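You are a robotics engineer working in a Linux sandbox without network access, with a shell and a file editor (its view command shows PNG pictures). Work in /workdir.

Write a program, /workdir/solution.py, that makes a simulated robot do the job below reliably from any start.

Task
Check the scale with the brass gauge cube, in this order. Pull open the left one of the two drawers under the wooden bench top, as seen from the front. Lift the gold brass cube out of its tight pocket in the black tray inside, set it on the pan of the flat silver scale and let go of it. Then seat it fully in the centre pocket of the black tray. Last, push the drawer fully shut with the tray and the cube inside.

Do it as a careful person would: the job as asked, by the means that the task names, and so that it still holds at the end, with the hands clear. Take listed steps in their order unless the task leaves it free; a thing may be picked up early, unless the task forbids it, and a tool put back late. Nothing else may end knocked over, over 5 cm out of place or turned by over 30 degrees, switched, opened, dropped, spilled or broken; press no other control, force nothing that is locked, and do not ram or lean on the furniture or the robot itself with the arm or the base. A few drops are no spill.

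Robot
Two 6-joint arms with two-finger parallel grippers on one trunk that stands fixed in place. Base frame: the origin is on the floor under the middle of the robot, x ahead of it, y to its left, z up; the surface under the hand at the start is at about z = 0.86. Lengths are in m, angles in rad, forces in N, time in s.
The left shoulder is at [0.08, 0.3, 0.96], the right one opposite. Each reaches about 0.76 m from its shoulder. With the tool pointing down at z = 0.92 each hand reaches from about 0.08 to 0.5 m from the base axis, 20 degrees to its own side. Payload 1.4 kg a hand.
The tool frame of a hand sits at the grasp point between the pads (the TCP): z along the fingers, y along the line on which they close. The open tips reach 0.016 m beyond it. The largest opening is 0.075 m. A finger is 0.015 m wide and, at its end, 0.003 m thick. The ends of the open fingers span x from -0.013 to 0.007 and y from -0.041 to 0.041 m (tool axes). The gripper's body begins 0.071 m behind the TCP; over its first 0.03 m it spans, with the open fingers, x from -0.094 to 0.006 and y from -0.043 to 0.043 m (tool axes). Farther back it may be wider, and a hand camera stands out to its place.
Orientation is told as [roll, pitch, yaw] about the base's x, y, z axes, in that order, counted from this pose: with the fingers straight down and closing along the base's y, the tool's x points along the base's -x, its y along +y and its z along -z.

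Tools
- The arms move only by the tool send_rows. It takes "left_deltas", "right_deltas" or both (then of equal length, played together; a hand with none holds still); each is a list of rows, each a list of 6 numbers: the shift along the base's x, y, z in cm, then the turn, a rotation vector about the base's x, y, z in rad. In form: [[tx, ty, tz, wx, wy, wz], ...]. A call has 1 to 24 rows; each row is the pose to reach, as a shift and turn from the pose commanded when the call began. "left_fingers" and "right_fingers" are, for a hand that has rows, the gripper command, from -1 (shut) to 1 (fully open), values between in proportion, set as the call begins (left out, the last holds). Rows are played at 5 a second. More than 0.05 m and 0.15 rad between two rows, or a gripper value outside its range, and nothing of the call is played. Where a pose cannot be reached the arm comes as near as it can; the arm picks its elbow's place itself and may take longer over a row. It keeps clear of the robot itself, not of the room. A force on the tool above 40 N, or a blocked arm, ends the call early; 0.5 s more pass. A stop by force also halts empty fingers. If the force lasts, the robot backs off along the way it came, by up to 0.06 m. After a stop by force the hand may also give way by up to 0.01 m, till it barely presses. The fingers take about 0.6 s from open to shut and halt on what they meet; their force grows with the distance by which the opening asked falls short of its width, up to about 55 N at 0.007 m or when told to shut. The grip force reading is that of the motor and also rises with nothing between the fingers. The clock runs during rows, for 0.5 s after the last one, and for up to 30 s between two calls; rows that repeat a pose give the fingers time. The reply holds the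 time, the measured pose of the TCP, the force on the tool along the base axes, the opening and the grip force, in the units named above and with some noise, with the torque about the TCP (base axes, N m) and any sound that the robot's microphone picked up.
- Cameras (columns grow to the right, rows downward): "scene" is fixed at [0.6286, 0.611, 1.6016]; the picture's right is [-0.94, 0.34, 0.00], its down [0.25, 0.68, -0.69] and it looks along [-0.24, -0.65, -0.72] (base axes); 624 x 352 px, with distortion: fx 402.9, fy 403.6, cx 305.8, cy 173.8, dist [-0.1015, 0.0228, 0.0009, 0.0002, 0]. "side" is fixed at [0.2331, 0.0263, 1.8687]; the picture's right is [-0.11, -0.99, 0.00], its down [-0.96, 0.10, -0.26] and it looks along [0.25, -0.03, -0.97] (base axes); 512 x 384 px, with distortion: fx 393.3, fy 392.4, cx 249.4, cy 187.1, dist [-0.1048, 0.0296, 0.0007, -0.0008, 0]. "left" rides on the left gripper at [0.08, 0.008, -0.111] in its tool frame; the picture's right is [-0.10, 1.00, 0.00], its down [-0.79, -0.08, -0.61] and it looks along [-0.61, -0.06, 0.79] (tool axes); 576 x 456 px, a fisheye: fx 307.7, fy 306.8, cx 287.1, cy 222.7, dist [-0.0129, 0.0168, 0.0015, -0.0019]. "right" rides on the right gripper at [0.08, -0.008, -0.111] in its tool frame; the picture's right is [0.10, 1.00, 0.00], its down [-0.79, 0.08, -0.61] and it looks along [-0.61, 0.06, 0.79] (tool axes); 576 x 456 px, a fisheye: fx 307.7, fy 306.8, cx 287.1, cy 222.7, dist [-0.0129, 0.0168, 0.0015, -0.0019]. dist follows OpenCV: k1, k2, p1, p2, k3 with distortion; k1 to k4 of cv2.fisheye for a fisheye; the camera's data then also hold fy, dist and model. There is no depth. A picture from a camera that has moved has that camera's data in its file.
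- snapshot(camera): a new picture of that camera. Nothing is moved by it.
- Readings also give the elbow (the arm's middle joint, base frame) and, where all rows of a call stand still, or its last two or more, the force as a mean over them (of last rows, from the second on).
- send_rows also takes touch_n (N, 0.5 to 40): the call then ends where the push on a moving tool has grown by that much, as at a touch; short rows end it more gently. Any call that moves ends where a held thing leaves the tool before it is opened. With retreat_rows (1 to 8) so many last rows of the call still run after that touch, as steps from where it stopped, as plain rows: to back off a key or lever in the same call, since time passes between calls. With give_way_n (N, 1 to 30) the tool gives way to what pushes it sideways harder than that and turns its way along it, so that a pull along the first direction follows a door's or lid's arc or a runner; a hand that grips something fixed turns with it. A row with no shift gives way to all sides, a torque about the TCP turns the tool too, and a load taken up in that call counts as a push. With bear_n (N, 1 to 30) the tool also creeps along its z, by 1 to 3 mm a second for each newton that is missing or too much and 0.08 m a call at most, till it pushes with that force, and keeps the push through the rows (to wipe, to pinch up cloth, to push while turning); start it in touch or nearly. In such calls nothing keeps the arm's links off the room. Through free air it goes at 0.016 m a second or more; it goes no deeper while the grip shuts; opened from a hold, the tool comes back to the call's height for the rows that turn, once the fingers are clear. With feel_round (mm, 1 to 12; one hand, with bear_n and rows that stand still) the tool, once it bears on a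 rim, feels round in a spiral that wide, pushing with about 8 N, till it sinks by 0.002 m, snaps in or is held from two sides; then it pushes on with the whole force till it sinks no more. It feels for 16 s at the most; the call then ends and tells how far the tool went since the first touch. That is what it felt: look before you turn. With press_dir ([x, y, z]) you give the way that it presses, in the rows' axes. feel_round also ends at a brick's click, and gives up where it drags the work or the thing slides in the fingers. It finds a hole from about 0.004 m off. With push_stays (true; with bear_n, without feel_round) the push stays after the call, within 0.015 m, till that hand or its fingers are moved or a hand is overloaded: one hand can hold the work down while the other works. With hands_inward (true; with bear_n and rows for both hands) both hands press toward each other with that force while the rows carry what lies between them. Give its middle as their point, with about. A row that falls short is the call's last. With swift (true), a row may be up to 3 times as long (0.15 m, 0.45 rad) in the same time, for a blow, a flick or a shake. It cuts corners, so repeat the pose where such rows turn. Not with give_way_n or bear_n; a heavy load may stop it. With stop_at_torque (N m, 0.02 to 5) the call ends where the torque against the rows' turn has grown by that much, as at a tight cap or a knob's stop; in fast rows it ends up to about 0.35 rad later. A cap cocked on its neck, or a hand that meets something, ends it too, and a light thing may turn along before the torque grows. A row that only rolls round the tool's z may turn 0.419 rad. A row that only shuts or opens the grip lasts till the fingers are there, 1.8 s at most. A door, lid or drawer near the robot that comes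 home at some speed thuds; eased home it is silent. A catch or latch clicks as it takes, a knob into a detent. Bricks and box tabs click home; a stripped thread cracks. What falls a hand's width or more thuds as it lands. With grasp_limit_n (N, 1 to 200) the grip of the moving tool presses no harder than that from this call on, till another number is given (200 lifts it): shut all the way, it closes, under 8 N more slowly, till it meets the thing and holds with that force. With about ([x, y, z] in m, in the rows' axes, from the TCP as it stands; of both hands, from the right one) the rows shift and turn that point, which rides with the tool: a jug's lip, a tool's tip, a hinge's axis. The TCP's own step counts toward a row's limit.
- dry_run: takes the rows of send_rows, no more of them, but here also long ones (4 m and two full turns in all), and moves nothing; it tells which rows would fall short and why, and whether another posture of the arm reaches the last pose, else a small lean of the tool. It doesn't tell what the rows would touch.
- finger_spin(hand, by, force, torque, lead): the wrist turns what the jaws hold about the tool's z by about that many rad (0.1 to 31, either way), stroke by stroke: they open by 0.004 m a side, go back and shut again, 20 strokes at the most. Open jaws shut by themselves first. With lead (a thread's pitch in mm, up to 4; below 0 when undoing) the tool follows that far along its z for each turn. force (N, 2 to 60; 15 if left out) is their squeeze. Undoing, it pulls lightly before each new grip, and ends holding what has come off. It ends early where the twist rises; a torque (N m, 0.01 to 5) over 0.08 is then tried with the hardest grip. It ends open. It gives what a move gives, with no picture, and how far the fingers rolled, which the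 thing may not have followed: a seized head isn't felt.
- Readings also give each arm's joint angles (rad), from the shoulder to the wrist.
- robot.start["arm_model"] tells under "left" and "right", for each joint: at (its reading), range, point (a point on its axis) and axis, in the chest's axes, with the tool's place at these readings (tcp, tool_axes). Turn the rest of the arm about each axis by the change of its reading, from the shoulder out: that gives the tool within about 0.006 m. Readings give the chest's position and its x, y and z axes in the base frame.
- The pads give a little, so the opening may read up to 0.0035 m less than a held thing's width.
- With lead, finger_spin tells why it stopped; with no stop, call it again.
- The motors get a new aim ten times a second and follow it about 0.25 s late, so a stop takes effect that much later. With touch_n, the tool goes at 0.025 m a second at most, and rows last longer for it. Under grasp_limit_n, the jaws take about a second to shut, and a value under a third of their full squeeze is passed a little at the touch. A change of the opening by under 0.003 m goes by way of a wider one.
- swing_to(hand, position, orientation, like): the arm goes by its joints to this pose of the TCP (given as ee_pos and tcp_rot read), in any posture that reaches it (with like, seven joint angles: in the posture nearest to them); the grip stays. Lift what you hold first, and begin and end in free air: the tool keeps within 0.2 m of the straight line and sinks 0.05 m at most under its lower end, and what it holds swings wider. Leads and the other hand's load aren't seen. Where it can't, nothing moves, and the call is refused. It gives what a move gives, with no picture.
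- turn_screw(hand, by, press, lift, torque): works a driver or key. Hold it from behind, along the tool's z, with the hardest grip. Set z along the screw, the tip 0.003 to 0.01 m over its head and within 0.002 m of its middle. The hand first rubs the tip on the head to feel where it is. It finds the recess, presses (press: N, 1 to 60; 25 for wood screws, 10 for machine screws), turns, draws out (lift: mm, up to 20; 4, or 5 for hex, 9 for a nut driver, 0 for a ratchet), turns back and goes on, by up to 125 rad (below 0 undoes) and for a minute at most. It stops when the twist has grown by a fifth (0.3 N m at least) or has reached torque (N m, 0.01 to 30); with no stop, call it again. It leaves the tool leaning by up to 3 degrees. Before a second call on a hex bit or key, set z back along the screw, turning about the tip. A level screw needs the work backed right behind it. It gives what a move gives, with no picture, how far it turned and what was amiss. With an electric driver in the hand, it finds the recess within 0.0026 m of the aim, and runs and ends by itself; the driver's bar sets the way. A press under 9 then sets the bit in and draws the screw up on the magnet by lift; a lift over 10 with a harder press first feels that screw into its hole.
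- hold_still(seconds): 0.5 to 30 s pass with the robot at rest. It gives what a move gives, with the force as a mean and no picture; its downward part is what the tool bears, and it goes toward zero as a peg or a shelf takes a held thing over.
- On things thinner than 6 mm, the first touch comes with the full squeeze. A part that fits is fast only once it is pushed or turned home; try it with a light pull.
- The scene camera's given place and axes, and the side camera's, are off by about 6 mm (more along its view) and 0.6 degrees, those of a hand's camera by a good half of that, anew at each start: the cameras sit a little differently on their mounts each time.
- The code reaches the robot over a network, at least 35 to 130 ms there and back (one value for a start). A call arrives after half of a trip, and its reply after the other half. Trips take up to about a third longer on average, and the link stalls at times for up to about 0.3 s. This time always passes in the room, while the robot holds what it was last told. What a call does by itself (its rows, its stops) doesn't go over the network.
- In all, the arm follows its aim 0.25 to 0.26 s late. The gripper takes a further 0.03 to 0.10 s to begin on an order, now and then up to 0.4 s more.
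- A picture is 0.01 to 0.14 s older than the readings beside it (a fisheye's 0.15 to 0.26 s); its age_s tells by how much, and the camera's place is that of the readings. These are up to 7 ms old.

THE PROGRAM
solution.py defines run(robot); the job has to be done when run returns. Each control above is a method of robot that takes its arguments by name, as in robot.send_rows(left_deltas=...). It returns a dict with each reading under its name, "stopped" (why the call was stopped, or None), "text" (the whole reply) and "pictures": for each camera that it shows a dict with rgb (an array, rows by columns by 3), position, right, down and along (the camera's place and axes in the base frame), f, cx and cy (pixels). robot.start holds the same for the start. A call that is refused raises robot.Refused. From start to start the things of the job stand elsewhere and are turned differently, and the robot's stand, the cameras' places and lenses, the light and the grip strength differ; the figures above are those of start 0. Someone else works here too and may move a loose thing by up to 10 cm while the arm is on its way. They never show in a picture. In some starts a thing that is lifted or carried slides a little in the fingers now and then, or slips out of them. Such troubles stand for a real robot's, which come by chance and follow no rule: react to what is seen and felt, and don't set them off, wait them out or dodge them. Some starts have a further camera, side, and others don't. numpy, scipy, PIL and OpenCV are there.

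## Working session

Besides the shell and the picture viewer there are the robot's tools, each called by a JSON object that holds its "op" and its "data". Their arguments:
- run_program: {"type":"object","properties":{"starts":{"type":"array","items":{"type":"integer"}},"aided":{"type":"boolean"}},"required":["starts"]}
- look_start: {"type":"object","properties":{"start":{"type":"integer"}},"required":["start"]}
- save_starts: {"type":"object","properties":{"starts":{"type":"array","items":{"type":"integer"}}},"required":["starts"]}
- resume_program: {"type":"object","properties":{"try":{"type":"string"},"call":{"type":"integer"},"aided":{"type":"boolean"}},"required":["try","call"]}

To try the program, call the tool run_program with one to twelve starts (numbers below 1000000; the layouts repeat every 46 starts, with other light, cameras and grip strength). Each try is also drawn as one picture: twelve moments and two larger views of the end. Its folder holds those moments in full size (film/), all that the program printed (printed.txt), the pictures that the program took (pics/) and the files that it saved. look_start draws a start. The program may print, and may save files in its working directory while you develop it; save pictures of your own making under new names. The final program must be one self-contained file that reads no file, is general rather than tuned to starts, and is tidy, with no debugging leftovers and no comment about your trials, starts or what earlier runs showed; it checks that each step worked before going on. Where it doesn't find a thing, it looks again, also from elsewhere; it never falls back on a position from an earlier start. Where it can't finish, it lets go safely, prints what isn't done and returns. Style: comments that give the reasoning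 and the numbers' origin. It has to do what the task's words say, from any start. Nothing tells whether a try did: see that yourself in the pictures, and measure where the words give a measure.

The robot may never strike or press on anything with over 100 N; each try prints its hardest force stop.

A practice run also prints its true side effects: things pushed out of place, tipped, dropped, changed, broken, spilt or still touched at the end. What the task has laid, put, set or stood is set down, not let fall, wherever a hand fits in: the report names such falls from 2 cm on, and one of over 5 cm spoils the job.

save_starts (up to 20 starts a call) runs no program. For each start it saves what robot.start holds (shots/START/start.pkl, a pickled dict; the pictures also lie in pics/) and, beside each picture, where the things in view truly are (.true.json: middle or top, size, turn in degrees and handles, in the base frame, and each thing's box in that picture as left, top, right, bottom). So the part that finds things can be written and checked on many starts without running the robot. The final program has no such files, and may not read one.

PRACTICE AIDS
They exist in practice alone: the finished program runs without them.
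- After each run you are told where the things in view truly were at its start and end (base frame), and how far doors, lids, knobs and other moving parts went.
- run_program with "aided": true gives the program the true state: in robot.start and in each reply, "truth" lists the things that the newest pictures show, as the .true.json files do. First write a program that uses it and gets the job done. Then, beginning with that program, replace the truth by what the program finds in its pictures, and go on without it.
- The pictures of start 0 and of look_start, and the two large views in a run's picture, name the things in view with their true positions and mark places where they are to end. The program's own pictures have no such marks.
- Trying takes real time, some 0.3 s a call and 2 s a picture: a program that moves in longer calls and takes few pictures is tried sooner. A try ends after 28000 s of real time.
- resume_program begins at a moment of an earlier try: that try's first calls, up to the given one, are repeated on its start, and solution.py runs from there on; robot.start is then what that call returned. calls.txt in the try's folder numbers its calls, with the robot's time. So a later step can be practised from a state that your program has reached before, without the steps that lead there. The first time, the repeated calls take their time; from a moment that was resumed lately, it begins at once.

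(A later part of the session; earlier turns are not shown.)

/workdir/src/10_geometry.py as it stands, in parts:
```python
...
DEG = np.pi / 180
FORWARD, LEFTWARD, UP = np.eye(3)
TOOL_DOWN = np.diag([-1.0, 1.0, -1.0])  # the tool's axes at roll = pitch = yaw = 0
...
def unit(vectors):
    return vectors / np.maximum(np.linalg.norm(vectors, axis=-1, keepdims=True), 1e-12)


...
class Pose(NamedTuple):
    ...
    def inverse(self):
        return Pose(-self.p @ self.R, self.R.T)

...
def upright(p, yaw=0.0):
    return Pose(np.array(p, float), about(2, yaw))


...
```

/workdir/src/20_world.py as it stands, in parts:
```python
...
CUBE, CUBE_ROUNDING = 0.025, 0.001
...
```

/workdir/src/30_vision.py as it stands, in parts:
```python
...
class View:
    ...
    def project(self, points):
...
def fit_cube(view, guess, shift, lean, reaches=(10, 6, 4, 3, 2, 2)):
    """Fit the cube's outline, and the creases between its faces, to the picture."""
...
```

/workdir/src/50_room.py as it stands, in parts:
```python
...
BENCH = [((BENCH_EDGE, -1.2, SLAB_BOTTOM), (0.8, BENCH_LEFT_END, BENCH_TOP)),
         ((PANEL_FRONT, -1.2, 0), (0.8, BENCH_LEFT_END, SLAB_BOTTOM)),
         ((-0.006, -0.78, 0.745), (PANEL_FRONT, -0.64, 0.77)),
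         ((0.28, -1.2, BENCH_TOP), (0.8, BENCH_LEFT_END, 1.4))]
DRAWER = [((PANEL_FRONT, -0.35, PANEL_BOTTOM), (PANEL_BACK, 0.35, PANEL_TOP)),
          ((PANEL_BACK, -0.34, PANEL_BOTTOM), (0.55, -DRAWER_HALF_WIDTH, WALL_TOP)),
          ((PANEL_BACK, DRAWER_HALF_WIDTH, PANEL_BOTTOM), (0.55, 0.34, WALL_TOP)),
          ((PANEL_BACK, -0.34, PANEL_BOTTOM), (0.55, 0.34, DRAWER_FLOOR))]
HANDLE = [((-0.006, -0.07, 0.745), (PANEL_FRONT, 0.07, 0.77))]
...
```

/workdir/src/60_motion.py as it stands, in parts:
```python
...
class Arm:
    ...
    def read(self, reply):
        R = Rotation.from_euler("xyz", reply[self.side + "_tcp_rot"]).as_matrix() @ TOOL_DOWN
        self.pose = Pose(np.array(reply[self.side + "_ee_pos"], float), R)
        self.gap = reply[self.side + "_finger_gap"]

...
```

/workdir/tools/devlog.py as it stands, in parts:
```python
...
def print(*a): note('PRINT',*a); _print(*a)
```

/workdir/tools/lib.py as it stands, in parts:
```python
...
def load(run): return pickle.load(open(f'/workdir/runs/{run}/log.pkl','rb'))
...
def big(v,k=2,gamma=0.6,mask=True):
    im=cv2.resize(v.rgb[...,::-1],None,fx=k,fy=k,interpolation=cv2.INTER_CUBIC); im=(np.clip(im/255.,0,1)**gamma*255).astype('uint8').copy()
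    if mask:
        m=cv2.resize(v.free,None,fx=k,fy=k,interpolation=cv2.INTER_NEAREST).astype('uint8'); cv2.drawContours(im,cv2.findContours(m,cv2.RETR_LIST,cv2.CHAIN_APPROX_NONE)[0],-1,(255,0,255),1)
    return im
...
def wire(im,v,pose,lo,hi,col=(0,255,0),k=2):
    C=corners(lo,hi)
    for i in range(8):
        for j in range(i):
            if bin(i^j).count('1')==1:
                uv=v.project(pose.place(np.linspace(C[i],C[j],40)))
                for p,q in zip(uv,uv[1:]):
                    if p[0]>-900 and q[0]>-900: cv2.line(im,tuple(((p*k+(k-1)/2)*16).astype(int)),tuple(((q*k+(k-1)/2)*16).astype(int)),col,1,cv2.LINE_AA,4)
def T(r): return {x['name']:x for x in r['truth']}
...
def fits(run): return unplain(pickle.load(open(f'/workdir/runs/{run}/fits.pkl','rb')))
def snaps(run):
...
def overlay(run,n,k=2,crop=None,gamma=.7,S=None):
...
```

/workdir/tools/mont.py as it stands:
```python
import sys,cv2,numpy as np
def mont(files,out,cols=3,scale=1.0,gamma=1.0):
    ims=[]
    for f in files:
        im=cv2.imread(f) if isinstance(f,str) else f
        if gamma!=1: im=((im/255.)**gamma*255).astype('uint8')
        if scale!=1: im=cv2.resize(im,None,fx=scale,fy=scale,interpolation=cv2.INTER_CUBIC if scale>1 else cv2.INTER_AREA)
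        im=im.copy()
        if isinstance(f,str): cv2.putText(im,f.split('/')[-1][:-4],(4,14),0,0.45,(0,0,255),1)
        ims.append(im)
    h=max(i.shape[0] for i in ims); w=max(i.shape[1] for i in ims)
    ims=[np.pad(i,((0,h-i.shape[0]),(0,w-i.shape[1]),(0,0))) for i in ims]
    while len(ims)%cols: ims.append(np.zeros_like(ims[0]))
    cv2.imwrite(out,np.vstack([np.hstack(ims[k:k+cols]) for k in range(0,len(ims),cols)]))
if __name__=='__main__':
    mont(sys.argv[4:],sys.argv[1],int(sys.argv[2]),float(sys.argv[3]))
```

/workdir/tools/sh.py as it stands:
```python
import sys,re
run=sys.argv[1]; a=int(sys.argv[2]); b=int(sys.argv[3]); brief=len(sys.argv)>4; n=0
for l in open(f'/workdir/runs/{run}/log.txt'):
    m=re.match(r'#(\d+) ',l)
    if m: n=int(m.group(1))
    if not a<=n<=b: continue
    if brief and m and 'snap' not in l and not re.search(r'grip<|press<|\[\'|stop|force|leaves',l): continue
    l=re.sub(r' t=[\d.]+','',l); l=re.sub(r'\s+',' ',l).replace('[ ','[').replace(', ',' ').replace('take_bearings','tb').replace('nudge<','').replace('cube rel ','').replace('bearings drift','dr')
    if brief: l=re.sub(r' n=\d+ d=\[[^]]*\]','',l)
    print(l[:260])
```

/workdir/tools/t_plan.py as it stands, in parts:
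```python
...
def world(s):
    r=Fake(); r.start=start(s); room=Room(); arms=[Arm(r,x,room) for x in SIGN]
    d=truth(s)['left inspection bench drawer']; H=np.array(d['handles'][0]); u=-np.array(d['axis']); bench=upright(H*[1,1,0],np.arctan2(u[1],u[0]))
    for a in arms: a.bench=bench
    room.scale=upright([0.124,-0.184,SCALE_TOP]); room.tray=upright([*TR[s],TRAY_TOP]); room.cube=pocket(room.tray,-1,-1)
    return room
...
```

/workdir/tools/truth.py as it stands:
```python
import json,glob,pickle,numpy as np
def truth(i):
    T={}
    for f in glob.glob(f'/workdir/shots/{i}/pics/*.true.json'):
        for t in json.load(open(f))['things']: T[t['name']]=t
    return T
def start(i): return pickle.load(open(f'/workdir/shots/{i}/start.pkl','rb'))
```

View /tmp/m.png

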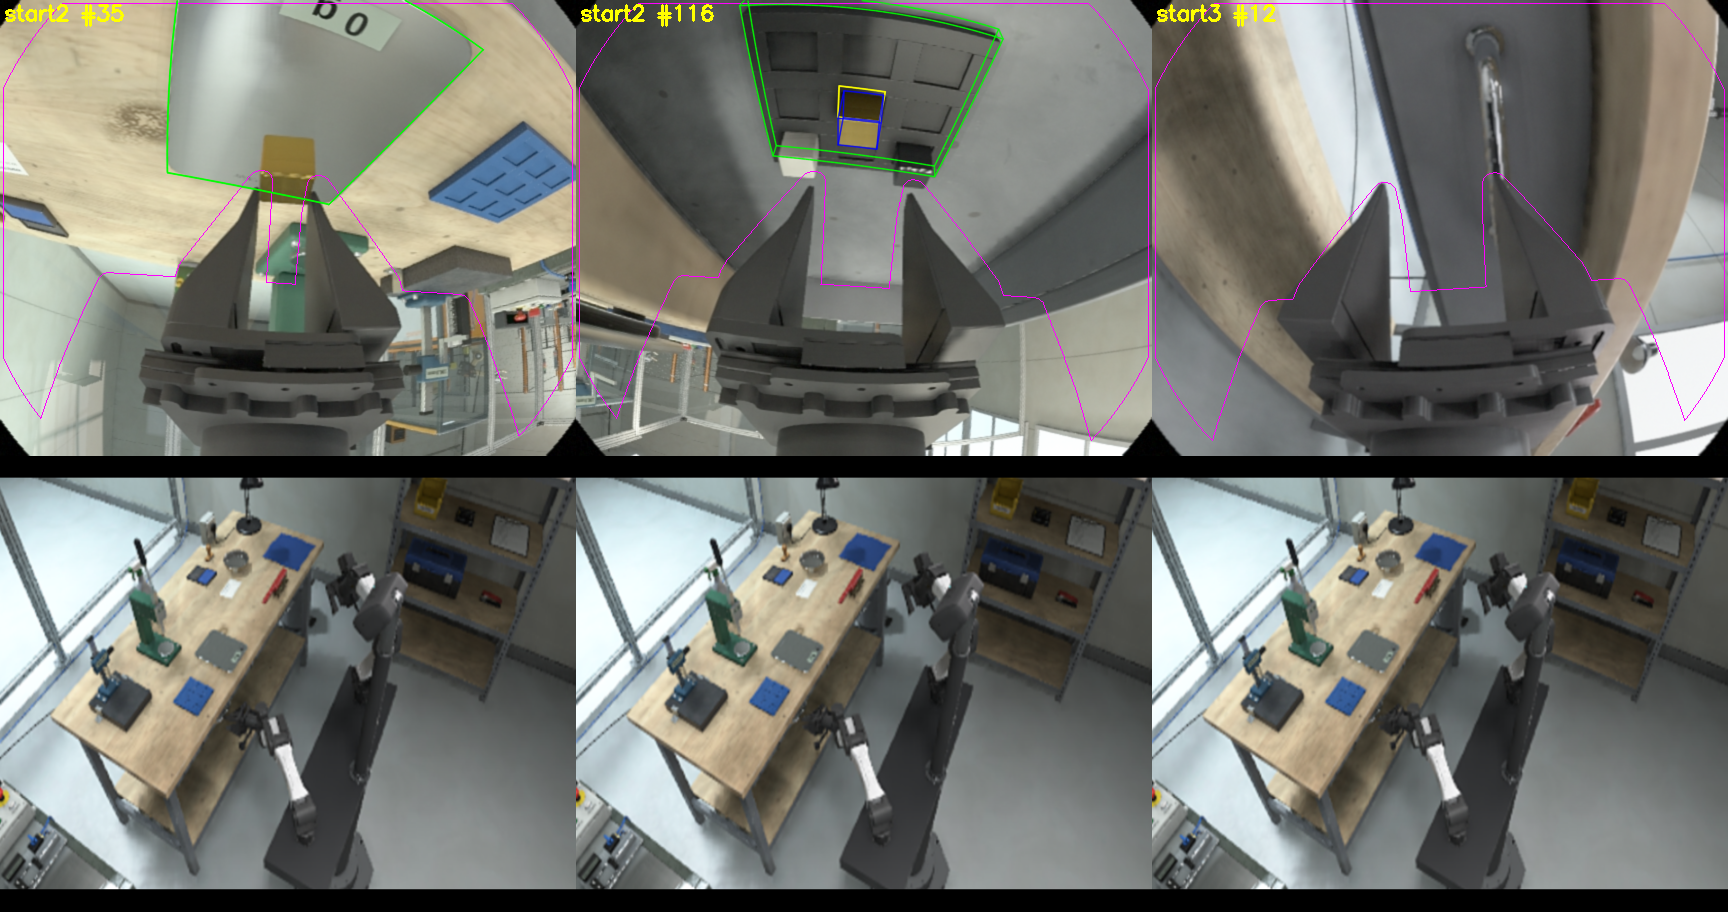

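```bash
cd /workdir && cat > /tmp/b.py <<'E'
exec(open('/workdir/tools/t_plan.py').read().split("if __name__")[0])
R='012_start3'; S=snaps(R); room=world(3); b=room.arms[0].bench; print(b.p)
ims=[]
for n in (8,12):
    v=S[n][1](); im=big(v,1.5,.7)
    wire(im,v,b,*HANDLE[0],k=1.5); wire(im,v,b,*DRAWER[0],(255,0,0),k=1.5); wire(im,v,b,*BENCH[0],(0,0,255),k=1.5); ims.append(im)
mont(ims,'/tmp/m.png',2,1)
for t,sd,n,kw,r in load(R):
    if n in (7,9,10,11,13):
        Rm=Rotation.from_euler('xyz',r['left_tcp_rot']).as_matrix()@TOOL_DOWN; print(n,Rm.T.round(2).tolist(),r['left_joint angles'] if 'left_joint angles' in r else [k for k in r if 'joint' in k],r['left_torque'])
print([x for x in load(R)[0][-1]['truth'] if 'drawer' in x['name']])
E
python3 /tmp/b.py
```

```text
[ 0.626 -0.016  0.   ]
7 [[-0.01, 1.0, -0.0], [0.07, 0.0, 1.0], [1.0, 0.01, -0.07]] [0.867, 1.377, 0.0, 1.511, -1.211, 2.445, -1.489] [0.0, 0.03, 0.03]
9 [[-0.02, 1.0, -0.03], [0.04, 0.03, 1.0], [1.0, 0.02, -0.04]] [0.812, 1.491, 0.0, 1.269, -1.127, 2.4, -1.501] [-0.1, -0.28, -0.12]
10 [[-0.04, 1.0, -0.01], [0.05, 0.01, 1.0], [1.0, 0.04, -0.05]] [0.812, 1.491, 0.0, 1.255, -1.096, 2.417, -1.501] [-0.15, -0.46, -0.16]
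11 [[-0.03, 1.0, -0.01], [0.05, 0.01, 1.0], [1.0, 0.03, -0.05]] [0.81, 1.489, 0.0, 1.255, -1.096, 2.414, -1.504] [0.01, -0.57, -0.02]
13 [[-0.1, 0.99, -0.02], [0.04, 0.02, 1.0], [0.99, 0.1, -0.04]] [0.808, 1.513, 0.0, 1.222, -1.101, 2.478, -1.503] [-0.12, -0.07, 0.02]
[{'name': 'left inspection bench drawer', 'centre': [0.819, -0.016, 0.737], 'handles': [[0.626, -0.016, 0.758]], 'moves': 'slides', 'axis': [-1.0, 0.0, 0.0], 'now': 0.0, 'shut_open': [0.0, 0.445]}]
```

View /tmp/m.png

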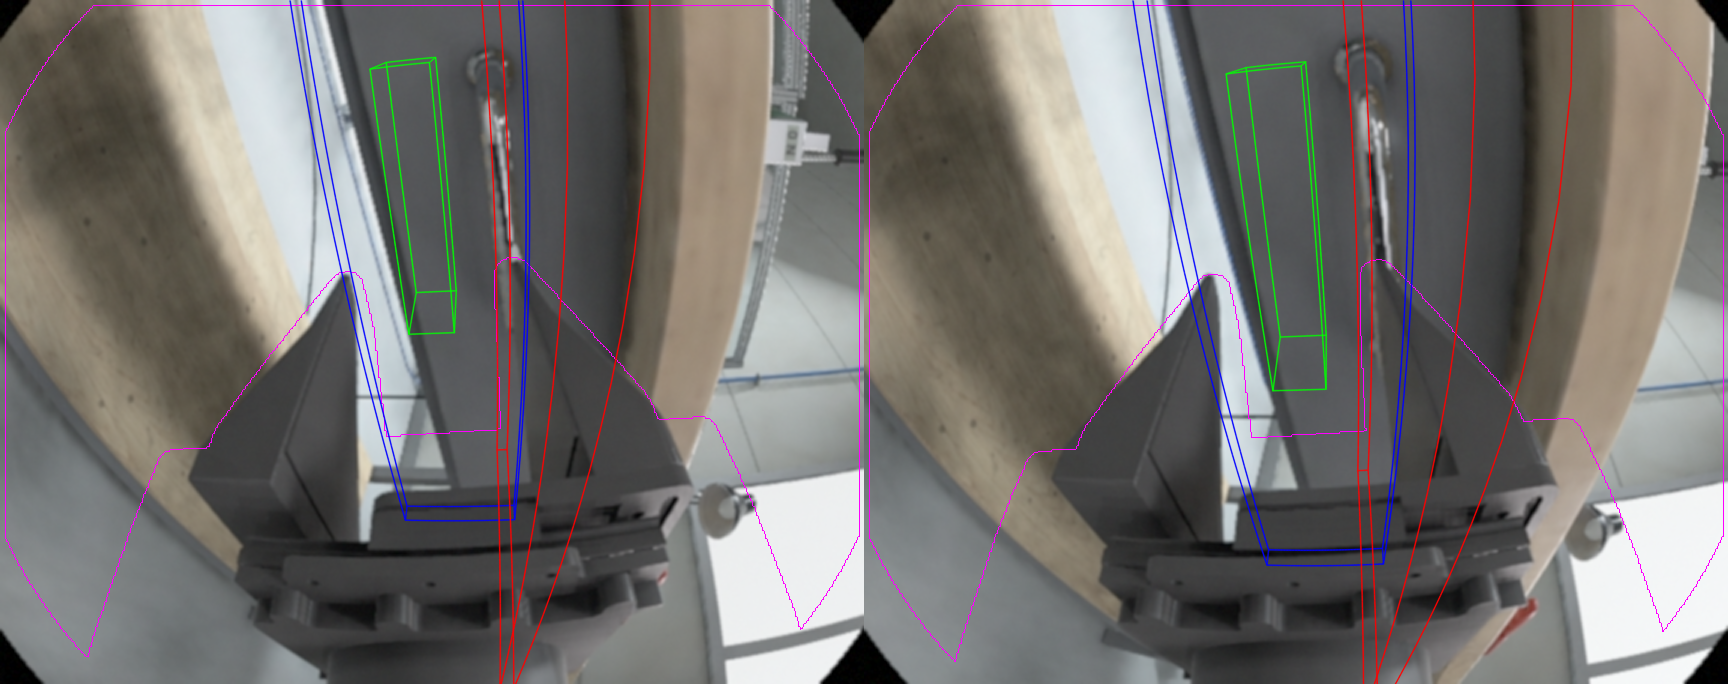

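```bash
cd /workdir && python3 tools/sh.py 012_start5 17 135 b | grep -v "^ dr.*\] $" | cut -c1-170
```

```text
#18 snap left visit<survey_drawer<search_cube TRUE [-42. -42. 12.] yaw 0.0 tilt 0 
 spot [-42.7 -42.2 12.3] yaw -0.3 lean [-0.1 0.1] 
#20 snap left tb<pick TRUE [-42. -42. 12.] yaw 0.0 tilt 0 
 spot [-41.5 -40. 12.8] yaw 4.0 lean [-0.2 0. ] 
#24 snap left tb<pick TRUE [-42. -42. 12.] yaw 0.0 tilt 0 
 dr [0. 0. 0.] lean [-0.3 1.7 -0.3] UNSEEN 
 spot [-42.6 -46.1 12.8] yaw 1.3 lean [0. 0.1] 
#28 snap left tb<pick TRUE [-42. -42. 12.] yaw 0.0 tilt 0 
 dr [0. 0. 0.] lean [-0.3 1.7 -0.3] UNSEEN 
 spot [-42.9 -45.6 13.2] yaw -1.4 lean [0. 0.1] 
#30 snap left tb<pick TRUE [-42. -42. 12.] yaw 0.0 tilt 0 
 dr [0. 0. 0.] lean [-0.3 1.7 -0.3] UNSEEN 
 spot [-40.8 -43.8 13.2] yaw -0.9 lean [-0.1 0.1] 
#34 l grip<pick p=[0.4684 -0.1579 0.7457] F=[-2.0 0.9 0.4] gap=0.0247/37.4 
#35 snap left pick TRUE [-43.3 -40.8 13. ] yaw 0.0 tilt 0 
 in hand [-1.1 -1.8 12.6] tilt 43.5 change [-0.4 -1.4 -0.4] [0. -0. -0.] 
#39 snap left tb<steer<set_down TRUE [30. 133.8 59. ] yaw 5.0 tilt 5 
 in hand [-0.9 -2.9 12.6] tilt 43.5 change [0.2 -1.1 0. ] [-0. -0. 0.] 
#44 snap left tb<steer<set_down TRUE [61.4 127.4 53. ] yaw 3.0 tilt 4 
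#47 l press<set_down p=[0.5796 0.0141 0.7381] F=[-3.4 1.8 1.0] gap=0.0247/37.0 
#48 l press<set_down p=[0.5837 0.0117 0.731] F=[-5.5 3.4 1.7] gap=0.0247/37.4 
#49 l press<set_down p=[0.5886 0.0084 0.7308] F=[-6.5 2.8 3.8] gap=0.0247/37.1 
#50 l grip<set_down p=[0.5904 0.0074 0.7317] F=[-1.6 0.1 2.6] gap=0.0456/0.1 
#52 snap left tb<set_down TRUE [72.4 128. 4. ] yaw 1.0 tilt 0 
 dr [0. 0. 0.] lean [0.4 0.1 -3.4] UNSEEN 
 spot None 
#54 snap left visit<survey_drawer<search_cube TRUE [72.4 128. 4. ] yaw 1.0 tilt 0 
 spot [72.2 129.5 3.8] yaw 3.4 lean [-0. 0.] 
#57 snap right tb<pick TRUE [72.4 128. 4. ] yaw 1.0 tilt 0 
 dr [0. 0. 0.] lean [0. 0. 0.] UNSEEN 
 spot [68. 125.5 3.4] yaw 2.4 lean [0. -0.3] 
#59 snap right tb<pick TRUE [72.4 128. 4. ] yaw 1.0 tilt 0 
 dr [0. 0. 0.] lean [0. 0. 0.] UNSEEN 
 spot [70.9 125.4 3.5] yaw 9.7 lean [-0. -0.1] 
#61 snap right tb<pick TRUE [72.4 128. 4. ] yaw 1.0 tilt 0 
 dr [0. 0. 0.] lean [0. 0. 0.] UNSEEN 
 spot [77.1 126. 1. ] yaw 6.7 lean [0.2 0.1] 
#63 snap right tb<pick TRUE [72.4 128. 4. ] yaw 1.0 tilt 0 
 dr [0. 0. 0.] lean [0. 0. 0.] UNSEEN 
 spot [77.2 125.3 1.2] yaw 3.4 lean [0. 0.1] 
#64 r grip<pick p=[0.5907 0.0109 0.7275] F=[-2.7 -1.8 1.1] gap=0.0247/36.9 
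#65 snap right pick TRUE [72.2 131. 5. ] yaw 6.0 tilt 0 
 in hand [5.2 1.2 11.6] tilt 44.3 change [0.7 2.7 0.2] [-0. -0. -0.] 
#69 snap right tb<steer<set_down TRUE [-98. -42. 58.] yaw 0.0 tilt 16 
#74 snap right tb<steer<set_down TRUE [-52. -36. 52.] yaw 0.0 tilt 19 
#79 r press<set_down p=[0.7733 -0.1921 0.9029] F=[5.9 2.3 0.1] gap=0.0247/36.8 
#80 r press<set_down p=[0.7777 -0.1917 0.9024] F=[6.4 0.9 2.3] gap=0.0247/36.7 
#81 r grip<set_down p=[0.7769 -0.1918 0.8985] F=[3.3 0.6 0.3] gap=0.0455/0.1 
#83 snap right tb<set_down TRUE [-41. -37. 12.] yaw 0.0 tilt 0 
 spot [-40.6 -37.1 11.6] yaw 2.8 lean [0.1 0. ] 
#85 snap right tb<pick TRUE [-41. -37. 12.] yaw 0.0 tilt 0 
 spot [-34.8 -35.2 15. ] yaw -1.3 lean [0. 0.] 
#89 snap right tb<pick TRUE [-41. -37. 12.] yaw 0.0 tilt 0 
 dr [0. 0. 0.] lean [0.5 0.1 2.9] UNSEEN 
 spot [-35.9 -37.1 15.4] yaw -1.7 lean [-0. 0.3] 
#91 snap right tb<pick TRUE [-41. -37. 12.] yaw 0.0 tilt 0 
 dr [0. 0. 0.] lean [0.5 0.1 2.9] UNSEEN 
 spot None 
PRINT Trying again: the cube is not where it was. 
#92 r grip<recover p=[0.7745 -0.1843 0.8977] F=[-1.0 -0.1 1.5] gap=0.0455/0.0 
#95 snap right visit<survey_drawer<search_cube TRUE [-41. -37. 12.] yaw 0.0 tilt 0 
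 spot None 
#97 snap right visit<survey_top<search_cube TRUE [-41. -37. 12.] yaw 0.0 tilt 0 
 spot [-37.7 -36.7 11.3] yaw 0.7 lean [0.2 -0.3] 
#99 snap right tb<pick TRUE [-41. -37. 12.] yaw 0.0 tilt 0 
 spot [-34. -36.7 9.2] yaw 11.6 lean [0.1 -0.1] 
#103 snap right tb<pick TRUE [-41. -37. 12.] yaw 0.0 tilt 0 
 dr [0. 0. 0.] lean [-0.2 1.3 2.2] UNSEEN 
 spot [-36.1 -33.5 20.4] yaw 27.4 lean [-0.3 0.1] 
PRINT Trying again: the cube lies elsewhere than was planned for. 
#104 r grip<recover p=[0.7776 -0.1888 0.9092] F=[-6.5 -1.0 0.0] gap=0.0459/0.0 
#107 snap right visit<survey_drawer<search_cube TRUE [-41. -37. 12.] yaw 0.0 tilt 0 
 spot None 
#109 snap right visit<survey_top<search_cube TRUE [-41. -37. 12.] yaw 0.0 tilt 0 
 spot [-37.8 -37.3 11.4] yaw -1.5 lean [0.1 -0. ] 
PRINT Trying again: no grip on the cube is within reach. 
#111 snap right visit<survey_drawer<search_cube TRUE [-41. -37. 12.] yaw 0.0 tilt 0 
 spot None 
#113 snap right visit<survey_top<search_cube TRUE [-41. -37. 12.] yaw 0.0 tilt 0 
 spot [-40.7 -37.5 12.2] yaw -1.0 lean [0.1 -0. ] 
#115 snap right tb<pick TRUE [-41. -37. 12.] yaw 0.0 tilt 0 
 spot [-39.5 -39.6 6.8] yaw -15.8 lean [0.1 -0.2] 
#119 snap right tb<pick TRUE [-41. -37. 12.] yaw 0.0 tilt 0 
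 dr [0. 0. 0.] lean [-0.5 1.3 2.3] UNSEEN 
 spot [-46.1 -45.2 26.5] yaw -22.4 lean [-0.1 0.1] 
PRINT Trying again: the cube lies elsewhere than was planned for. 
#120 r grip<recover p=[0.7655 -0.1843 0.9016] F=[-0.8 0.5 0.0] gap=0.0463/0.1 
#123 snap right visit<survey_drawer<search_cube TRUE [-41. -37. 12.] yaw 0.0 tilt 0 
 spot None 
#125 snap right visit<survey_top<search_cube TRUE [-41. -37. 12.] yaw 0.0 tilt 0 
 spot [-38.1 -36.6 11.4] yaw 1.2 lean [0.1 -0.3] 
#127 snap right tb<pick TRUE [-41. -37. 12.] yaw 0.0 tilt 0 
 spot [-32.2 -36.5 10.1] yaw 10.6 lean [0.1 -0.1] 
#130 snap right tb<pick TRUE [-41. -37. 12.] yaw 0.0 tilt 0 
 dr [0. 0. 0.] lean [-0.4 1.2 2.2] UNSEEN 
 spot [-36.5 -38.1 18.1] yaw 4.8 lean [0.2 0.2] 
#134 snap right tb<pick TRUE [-41. -37. 12.] yaw 0.0 tilt 0 
 dr [0. 0. 0.] lean [-0.4 1.2 2.2] UNSEEN 
 spot None 
PRINT Trying again: the cube is not where it was. 
#135 r grip<recover p=[0.7828 -0.1858 0.8924] F=[-1.8 -0.3 -0.9] gap=0.0455/0.0 
```

```bash
cd /workdir && python3 tools/sh.py 012_start11 16 32 | cut -c1-170; python3 tools/sh.py 012_start11 33 730 b | grep -n "PRINT\|grip<set_down" | cut -c1-100 | head -30
```

```text
#16 l travel<visit<survey_drawer n=15 d=[179.9 -88.6 150.8] p=[0.4168 0.0973 0.9583] F=[-8.7 5.1 -4.2] gap=0.0744/0.0 
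#17 snap left visit<survey_drawer<search_cube TRUE [-42. -42. 12.] yaw 0.0 tilt 0 
 spot [-43.1 -42.3 12.3] yaw -1.1 lean [-0.2 -0. ] 
#18 l travel<park<slide_drawer n=12 d=[-179.4 343.5 145.4] p=[0.2401 0.4425 1.1015] F=[1.8 -0.7 1.8] gap=0.0744/0.1 
#19 r travel<slide_drawer<make_room n=14 d=[226. 289. -267.] p=[0.4652 -0.151 0.8399] F=[-6.1 -1.7 0.3] gap=0.0751/0.1 
#20 r settle<slide_drawer n=7 d=[0.8 -0. -64.9] p=[0.4698 -0.1487 0.7748] F=[3.4 0.5 1.7] gap=0.0751/0.1 
#21 r settle<slide_drawer n=1 d=[-3.8 -2.3 0.2] p=[0.4643 -0.1521 0.7704] F=[0.9 0.9 0.2] gap=0.0751/0.1 
#22 r settle<slide_drawer n=1 d=[1.7 1.1 4.6] p=[0.463 -0.1521 0.7719] F=[1.1 0.5 -0.8] gap=0.0751/0.0 
#23 r grip<slide_drawer<make_room n=8 d=[0. 0. 0.] p=[0.4642 -0.1525 0.7714] F=[-0.1 0.6 0.5] gap=0.0039/20.8 
#24 r grip<slide_drawer<make_room n=4 d=[0. 0. 0.] p=[0.4641 -0.152 0.7715] F=[1.1 -0.2 -0.4] gap=0.0748/0.0 
#25 r slide_drawer<make_room n=3 d=[0. 0. 60.] p=[0.4611 -0.1538 0.8261] F=[-4.4 -0.9 -2.1] gap=0.0748/0.1 
PRINT Trying again: the fingers missed the drawer's rim. 
#26 r travel<visit<survey_drawer n=8 d=[-79.6 230.3 107.5] p=[0.3855 0.0759 0.9459] F=[3.2 4.6 2.4] gap=0.0748/0.0 
#27 snap right visit<survey_drawer<search_cube TRUE [-42. -42. 12.] yaw 0.0 tilt 0 
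 spot [-43.1 -43.3 12.2] yaw -7.6 lean [-0.1 0.2] 
#28 r travel<slide_drawer<make_room n=8 d=[24.9 -235.1 -104.4] p=[0.4112 -0.1572 0.8357] F=[6.7 4.2 -0.1] gap=0.0748/0.1 
#29 r settle<slide_drawer n=6 d=[-1.2 0.2 -57.8] p=[0.4104 -0.157 0.7842] F=[-1.9 0.2 0.8] gap=0.0748/0.0 
#30 r settle<slide_drawer n=1 d=[-0.4 0. -6.3] p=[0.4079 -0.1579 0.7754] F=[-2.2 -0.3 3.0] gap=0.0748/0.0 
#31 r grip<slide_drawer<make_room n=8 d=[0. 0. 0.] p=[0.4086 -0.1534 0.7742] F=[-3.0 0.6 0.5] gap=0.0044/20.4 
#32 r settle<slide_drawer n=6 d=[-52. 0. 0.] p=[0.3834 -0.1515 0.7735] F=[6.0 1.4 0.0] gap=0.0044/20.8 
27:#69 l grip<set_down p=[0.7249 0.0385 0.9059] F=[-6.7 3.1 0.0] gap=0.0455/0.2 
31:PRINT Trying again: no grip on the cube is within reach. 
36:PRINT Trying again: no grip on the cube is within reach. 
41:PRINT Trying again: no grip on the cube is within reach. 
46:PRINT Trying again: no grip on the cube is within reach. 
51:PRINT Trying again: no grip on the cube is within reach. 
56:PRINT Trying again: no grip on the cube is within reach. 
61:PRINT Trying again: no grip on the cube is within reach. 
89:#134 l grip<set_down p=[0.4291 0.1402 0.734] F=[-0.8 0.4 1.9] gap=0.0454/0.0 
96:PRINT Trying again: the cube is not where it was. 
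101:PRINT Trying again: the cube does not show in the drawer or on the bench. 
110:PRINT Trying again: the cube is not where it was. 
119:PRINT Trying again: the cube is not where it was. 
202:#302 l grip<set_down p=[0.5307 0.0463 0.7572] F=[6.3 -2.8 -2.3] gap=0.0457/0.1 
282:#450 l grip<set_down p=[0.5309 0.0242 0.7463] F=[6.3 -2.4 -1.4] gap=0.0454/0.1 
354:#574 l grip<set_down p=[0.5402 0.0298 0.7387] F=[-6.9 3.0 4.3] gap=0.046/0.5 
434:#723 l grip<set_down p=[0.5268 0.0322 0.7459] F=[1.6 -1.3 -1.3] gap=0.0454/0.1 
438:PRINT gave up the cube did not get there 
```

```bash
cd /workdir && python3 tools/sh.py 012_start11 33 38 | cut -c1-170; python3 tools/sh.py 012_start11 158 240 b | cut -c1-150; cat > /tmp/b.py <<'E'
exec(open('/workdir/tools/lib.py').read())
R='012_start11'; S=snaps(R); ns=[n for n in S if 130<n<240]; print([(n,S[n][0][:22]) for n in ns])
E
python3 /tmp/b.py
```

```text
#33 r settle<slide_drawer n=2 d=[-19.4 -0.4 1.2] p=[0.3766 -0.1515 0.774] F=[3.1 0.2 -1.8] gap=0.0047/20.7 
#34 r grip<slide_drawer<make_room n=4 d=[0. 0. 0.] p=[0.3384 -0.1587 0.7761] F=[-2.5 -2.1 0.5] gap=0.075/0.1 
#35 r slide_drawer<make_room n=4 d=[0. 0. 60.] p=[0.334 -0.1613 0.8274] F=[1.4 0.8 -2.2] gap=0.075/0.0 
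#36 r travel<visit<survey_drawer n=8 d=[16. 225.7 110.3] p=[0.3518 0.067 0.9455] F=[-6.0 -8.4 -2.8] gap=0.075/0.1 
#37 snap right visit<survey_drawer<search_cube TRUE [-42. -42. 12.] yaw 0.0 tilt 0 
 spot [-43.4 -42.9 12.1] yaw -3.4 lean [-0.1 0.3] 
#38 r travel<park<pick n=16 d=[-113. -508.5 156.7] p=[0.2427 -0.4473 1.1001] F=[2.0 -0.5 3.8] gap=0.075/0.1 
#159 snap left tb<pick TRUE [-102. 105. 4.] yaw 6.0 tilt 0 
 dr [3.6 14.5 6.6] lean [0.8 1.6 4.2] 
 spot [-102.9 111.2 4.7] yaw 6.9 lean [-0.1 0.1] 
#161 snap left tb<pick TRUE [-102. 105. 4.] yaw 6.0 tilt 0 
 dr [0. 0. 0.] lean [0.8 1.6 4.2] UNSEEN 
 spot [-99.3 114.3 4. ] yaw 6.1 lean [0. -0.2] 
#164 snap left tb<pick TRUE [-102. 105. 4.] yaw 6.0 tilt 0 
 dr [0. 0. 0.] lean [0.8 1.6 4.2] UNSEEN 
 spot [-101.5 117.2 4. ] yaw 5.1 lean [0.1 -0.1] 
#168 snap left tb<pick TRUE [-102. 105. 4.] yaw 6.0 tilt 0 
 dr [0. 0. 0.] lean [0.8 1.6 4.2] UNSEEN 
 spot [-101. 117.3 4. ] yaw 4.9 lean [0. -0.2] 
#169 l grip<pick p=[0.4247 0.1571 0.7378] F=[2.6 -1.1 -0.9] gap=0.0248/36.2 
#170 snap left pick TRUE [-106. 104. 5.] yaw 5.0 tilt 0 
#174 snap left tb<steer<set_down TRUE [7. 11. 85.] yaw -3.0 tilt 4 
 in hand [0.1 1.7 13.7] tilt 23.9 change [1.1 -0.6 0.7] [0. -0. 0.] 
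 dr [-7.7 -10.9 2.1] lean [-0.5 0.2 4.1] held [15.3 25.9 87.2] yaw -3.8 lean [-1.2 -0.1] 
#179 snap left tb<steer<seat TRUE [-5. -19. 42.] yaw 0.0 tilt 3 
 dr [-1.1 3.2 -3.1] lean [-0.8 -0.1 4.3] held [2. -5.3 47. ] yaw -0.6 lean [0.2 -0. ] 
#184 l press<seat<set_down p=[0.5278 0.048 0.7502] F=[-1.6 1.0 3.0] gap=0.0248/35.9 
#185 l press<seat<set_down p=[0.5281 0.048 0.7498] F=[-4.7 2.9 4.5] gap=0.0248/35.8 
#186 snap left tb<seat<set_down TRUE [-4. -7. 16.] yaw 1.0 tilt 3 
 dr [0.7 3.3 -0.1] lean [-0.5 -0.5 4.9] held [3.2 4.6 20.7] yaw -0.6 lean [0.3 0.7] 
#190 snap left tb<steer<seat TRUE [-3. -6. 25.] yaw 1.0 tilt 3 
 in hand [-5.7 0.6 21.3] tilt 23.9 change [-0.6 -0.7 -0.4] [0. 0. -0.] 
 dr [0.7 -1.7 0.4] lean [-0.4 -0.8 4.9] held [2.9 -2.2 25. ] yaw -0.4 lean [0.9 0.3] 
#195 snap left tb<steer<seat TRUE [-3. -5. 20.] yaw 2.0 tilt 4 
 dr [0. 0. 0.] lean [-0.4 -0.8 4.9] UNSEEN held [2.2 -2.3 20.5] yaw 0.2 lean [-0.3 0.2] 
#200 l press<seat<set_down p=[0.5259 0.0489 0.7501] F=[-4.1 2.1 3.2] gap=0.0248/35.9 
#201 l press<seat<set_down p=[0.5261 0.0489 0.7497] F=[-3.8 1.0 4.8] gap=0.0248/35.8 
#202 snap left tb<seat<set_down TRUE [-5. -4. 16.] yaw 2.0 tilt 3 
 dr [0. 0. 0.] lean [-0.4 -0.8 4.9] UNSEEN held [0. -0.9 15.6] yaw -0.1 lean [0.4 -0.1] 
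#208 snap left tb<steer<seat TRUE [-6. -3. 16.] yaw 2.0 tilt 3 
 dr [-0. 0. 0.4] lean [-0.7 -0.8 4.9] held [0.2 -0.7 17. ] yaw -0.0 lean [0.2 -0.7] 
#211 snap left tb<steer<seat TRUE [-6. -5. 17.] yaw 1.0 tilt 4 
 dr [0.6 1.9 -0.5] lean [-0.7 -0.7 5. ] held [-0.5 -2.6 17.3] yaw -0.3 lean [-0.4 0.4] 
#216 l press<seat<set_down p=[0.5259 0.0519 0.7501] F=[0.1 0.4 3.5] gap=0.0248/36.1 
#217 snap left tb<seat<set_down TRUE [-7. -3. 16.] yaw 1.0 tilt 4 
 dr [0. 0.8 -0. ] lean [-0.6 -0.7 5.2] held [-0.6 -1. 16.5] yaw -0.3 lean [-0.1 0.5] 
#222 snap left tb<steer<seat TRUE [-6. -3. 25.] yaw 2.0 tilt 4 
 dr [0.1 -1.1 1.1] lean [-0.4 -0.9 5. ] held [0.7 -0.4 25.1] yaw -0.1 lean [0.3 0.5] 
#226 snap left tb<steer<seat TRUE [-7. -2. 23.] yaw 2.0 tilt 4 
 dr [0. 0. 0.] lean [-0.4 -0.9 5. ] UNSEEN held [0.3 1.2 23.4] yaw -0.0 lean [-0.1 0.4] 
#231 l press<seat<set_down p=[0.5311 0.051 0.7538] F=[-3.3 1.7 -0.6] gap=0.0248/36.0 
#232 l press<seat<set_down p=[0.5328 0.0503 0.7499] F=[-0.2 0.2 3.7] gap=0.0248/35.8 
#233 l press<seat<set_down p=[0.533 0.0501 0.7496] F=[-2.1 1.7 4.5] gap=0.0248/35.9 
#234 snap left tb<seat<set_down TRUE [2. -4. 16.] yaw 2.0 tilt 6 
 dr [0. 0. 0.] lean [-0.4 -0.9 5. ] UNSEEN held [7.1 -1.8 14.6] yaw 0.0 lean [-2. 1.] 
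#240 snap left tb<steer<seat TRUE [0. -3. 17.] yaw 2.0 tilt 6 
 dr [0. 0. 0.] lean [-0.4 -0.9 5. ] UNSEEN held [5.9 -1.1 16.4] yaw 0.1 lean [-2.2 1. ] 
[(136, 'take_bearings<set_down'), (138, 'take_bearings<pick'), (140, 'visit<survey_drawer<se'), (142, 'visit<survey_top<searc'), (144, 'visit<survey_drawer<se'), (146, 'take_bearings<pick'), (149, 'take_bearings<pick'), (151, 'visit<survey_drawer<se'), (153, 'take_bearings<pick'), (155, 'take_bearings<pick'), (157, 'visit<survey_drawer<se'), (159, 'take_bearings<pick'), (161, 'take_bearings<pick'), (164, 'take_bearings<pick'), (168, 'take_bearings<pick'), (170, 'pick'), (174, 'take_bearings<steer<se'), (179, 'take_bearings<steer<se'), (186, 'take_bearings<seat<set'), (190, 'take_bearings<steer<se'), (195, 'take_bearings<steer<se'), (202, 'take_bearings<seat<set'), (208, 'take_bearings<steer<se'), (211, 'take_bearings<steer<se'), (217, 'take_bearings<seat<set'), (222, 'take_bearings<steer<se'), (226, 'take_bearings<steer<se'), (234, 'take_bearings<seat<set')]
```

```bash
cd /workdir && cat > /tmp/b.py <<'E'
exec(open('/workdir/tools/lib.py').read())
R='012_start11'; S=snaps(R)
mont([overlay(R,n,1,S=S,gamma=.6)[:330] for n in (37,136,146,159,174,179,186,217,202)],'/tmp/m.png',3,1)
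E
python3 /tmp/b.py
```

```text
(no output)
```

View /tmp/m.png

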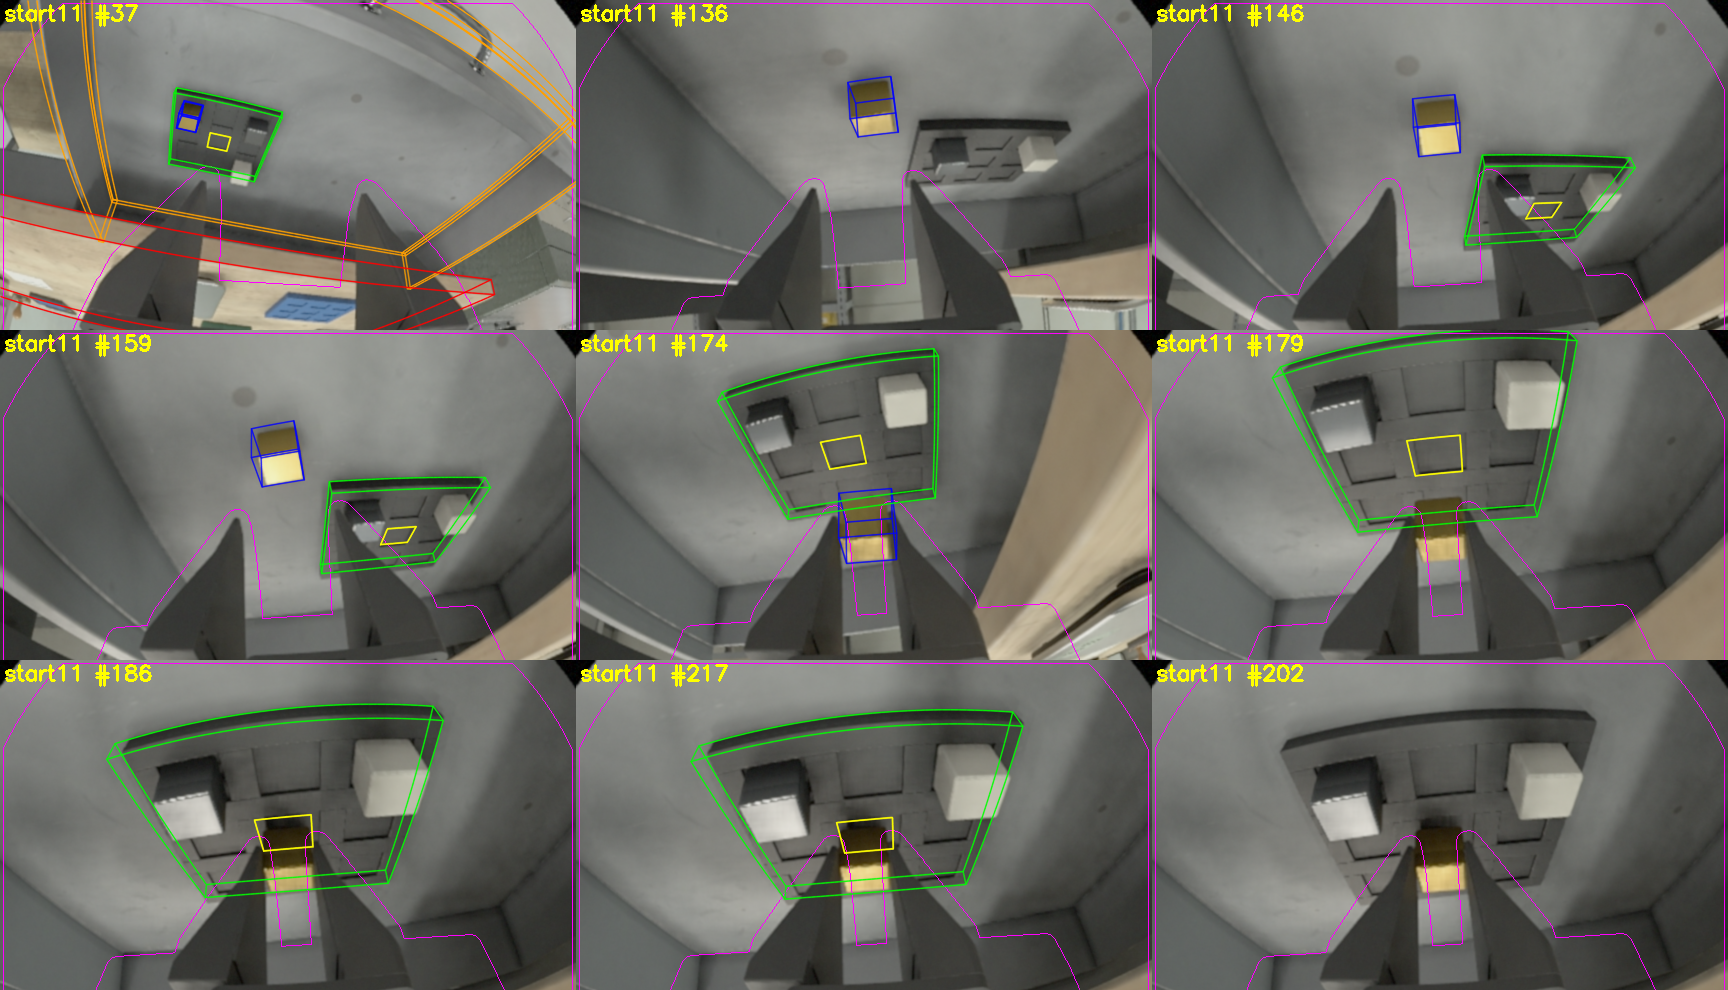

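```bash
cd /workdir && cat > tools/cubeset.py <<'E'
exec(open('/workdir/tools/lib.py').read())
import os
def cubeset(runs):
    """(name, view, true cube pose in view frame, held?, support frame)"""
    for run in runs:
        S=snaps(run); last={}; F=fits(run); L={n:l for t,sd,n,l,r in load(run) if r.get('pictures') and t!='start'}; SD={n:sd for t,sd,n,l,r in load(run)}
        for n in S:
            tr=T(S[n][2]); last.update(tr)
            f=[(name,r) for m,name,a,r in F if m==n and name in('find_tray','find_scale') and r is not None]
            if not f or 'brass cube' not in tr: continue
            name,fit=f[-1]; c=tr['brass cube']
            if name=='find_tray':
                t=last['black sample tray middle centre pocket']; ref=upright(np.array(t['top'])+[0,0,.003],(t['yaw']+90)*DEG)
            else:
                t=last['parts scale']; ref=upright(np.array(t['centre'])+[0,0,.009],(t['yaw']+90)*DEG)
            if (c['centre'][2]>0.85)!=(name=='find_scale'): continue
            cube=fit@ref.inverse()@upright(c['centre'],c['yaw']*DEG)
            yield (run[:3]+run[9:],n),S[n][1],cube,0.02<L[n][SD[n]+'_finger_gap']<0.03,min(c['tilt'],180-c['tilt']),name[5:]
E
cat > /tmp/b.py <<'E'
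exec(open('/workdir/tools/cubeset.py').read())
rows=[]
for name,mk,cube,held,tilt,kind in cubeset(['011_start2','012_start2','012_start5','012_start11']):
    v=mk(); r=np.linalg.norm(cube.p-v.eye)
    if r>0.26 or tilt>8: continue
    f,su=fit_cube(v,cube,0.01,(3*DEG,3*DEG,5*DEG),(8,6,4,3,2,2))
    s=unit(cube.p-v.eye); lat=unit(np.cross(s,UP)); up=np.cross(lat,s); d=f.p-cube.p
    rows.append((name[0],kind,held,r<0.16,(d@s)/r*100,d@lat*1e3,d@up*1e3,su,np.arcsin(-s[2])/DEG))
import collections
G=collections.defaultdict(list)
for r in rows: G[r[:4]].append(r[4:])
for k in sorted(G): a=np.array(G[k]); print(k,len(a),'range%,lat,up,support,elev',a.mean(0).round(2),a.std(0).round(2))
E
python3 /tmp/b.py
```

```text
('0112', 'scale', False, np.False_) 3 range%,lat,up,support,elev [ 1.9   0.87  1.52  1.   42.97] [0.24 0.06 0.19 0.   6.16]
('0112', 'scale', False, np.True_) 2 range%,lat,up,support,elev [ 2.09  0.79  1.91  1.   29.06] [0.09 0.01 0.03 0.   1.28]
('0112', 'scale', True, np.True_) 2 range%,lat,up,support,elev [ 1.56  0.93  0.35  0.75 34.09] [0.02 0.32 0.38 0.06 0.12]
('0112', 'tray', False, np.False_) 3 range%,lat,up,support,elev [ 1.23  0.4  -0.09  0.81 46.82] [0.18 0.07 0.18 0.26 6.39]
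('0112', 'tray', False, np.True_) 1 range%,lat,up,support,elev [ 1.18  0.3   0.18  1.   34.01] [0. 0. 0. 0. 0.]
('0112', 'tray', True, np.True_) 5 range%,lat,up,support,elev [ 3.09  0.23  0.07  0.96 29.08] [0.74 0.42 0.28 0.05 0.92]
('01211', 'scale', False, np.False_) 2 range%,lat,up,support,elev [-0.13 -0.8  -2.25  0.37 13.51] [0.03 0.66 2.78 0.3  0.48]
('01211', 'tray', False, np.False_) 15 range%,lat,up,support,elev [ 2.47 -1.12 -1.5   0.83 43.68] [2.09 1.57 1.31 0.22 6.15]
('01211', 'tray', False, np.True_) 3 range%,lat,up,support,elev [-0.61 -1.04 -0.19  0.33 20.89] [2.96 0.82 0.74 0.27 7.86]
('01211', 'tray', True, np.False_) 8 range%,lat,up,support,elev [ 2.46 -4.55 -1.5   0.64 31.52] [0.95 1.7  1.68 0.19 0.57]
('01211', 'tray', True, np.True_) 59 range%,lat,up,support,elev [ 1.63 -3.81 -0.22  0.69 31.42] [0.68 2.   0.89 0.2  0.76]
('0122', 'scale', False, np.False_) 5 range%,lat,up,support,elev [ 1.34 -0.9   0.23  1.   37.53] [0.32 1.37 1.   0.   8.17]
('0122', 'scale', False, np.True_) 2 range%,lat,up,support,elev [ 0.52 -0.95  1.43  0.92 24.76] [0.65 0.51 0.09 0.08 6.04]
('0122', 'scale', True, np.True_) 2 range%,lat,up,support,elev [ 0.94  1.35  0.27  0.93 35.24] [0.69 0.17 0.39 0.07 0.73]
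('0122', 'tray', False, np.False_) 6 range%,lat,up,support,elev [ 2.01 -0.02  0.78  0.98 52.96] [ 0.71  0.79  1.19  0.02 10.24]
('0122', 'tray', False, np.True_) 2 range%,lat,up,support,elev [ 1.58  0.12  0.32  1.   44.77] [0.11 0.44 0.24 0.   9.55]
('0122', 'tray', True, np.True_) 15 range%,lat,up,support,elev [ 1.95  0.28  0.21  0.86 38.98] [ 0.54  0.43  0.35  0.1  12.23]
('0125', 'scale', False, np.False_) 11 range%,lat,up,support,elev [-0.75  0.32 -0.71  0.67 12.98] [1.79 1.02 2.04 0.13 2.51]
('0125', 'tray', False, np.False_) 1 range%,lat,up,support,elev [-1.58  0.55 -0.68  0.59 32.91] [0. 0. 0. 0. 0.]
('0125', 'tray', True, np.True_) 2 range%,lat,up,support,elev [ 2.58 -4.27  1.35  0.25 15.29] [0.03 0.64 0.16 0.02 1.95]
```

```bash
cd /workdir && cat > /tmp/b.py <<'E'
exec(open('/workdir/tools/cubeset.py').read())
ims=[]
for name,mk,cube,held,tilt,kind in cubeset(['012_start5','012_start11']):
    if name not in [('01211',174),('01211',186),('01211',222),('0125',85),('0125',99),('01211',159)]: continue
    v=mk(); f,su=fit_cube(v,cube,0.01,(3*DEG,3*DEG,5*DEG),(8,6,4,3,2,2))
    k=4; im=big(v,k,.7,False); raw=im.copy(); wire(im,v,cube,[-CUBE/2]*3,[CUBE/2]*3,(0,255,0),k); wire(im,v,f,[-CUBE/2]*3,[CUBE/2]*3,(255,0,0),k)
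    c=v.project(cube.p).astype(int)*k; h=55*k; cr=lambda a:a[c[1]-h:c[1]+h,c[0]-h:c[0]+h]
    ims+=[cr(raw),cr(im)]; print(name,su)
mont(ims,'/tmp/m.png',4,0.9)
E
python3 /tmp/b.py
```

```text
('0125', 85) 0.9791666666666666
('0125', 99) 0.5625
('01211', 159) 0.8888888888888888
('01211', 174) 0.7962962962962963
('01211', 186) 0.6666666666666666
('01211', 222) 0.2037037037037037
```

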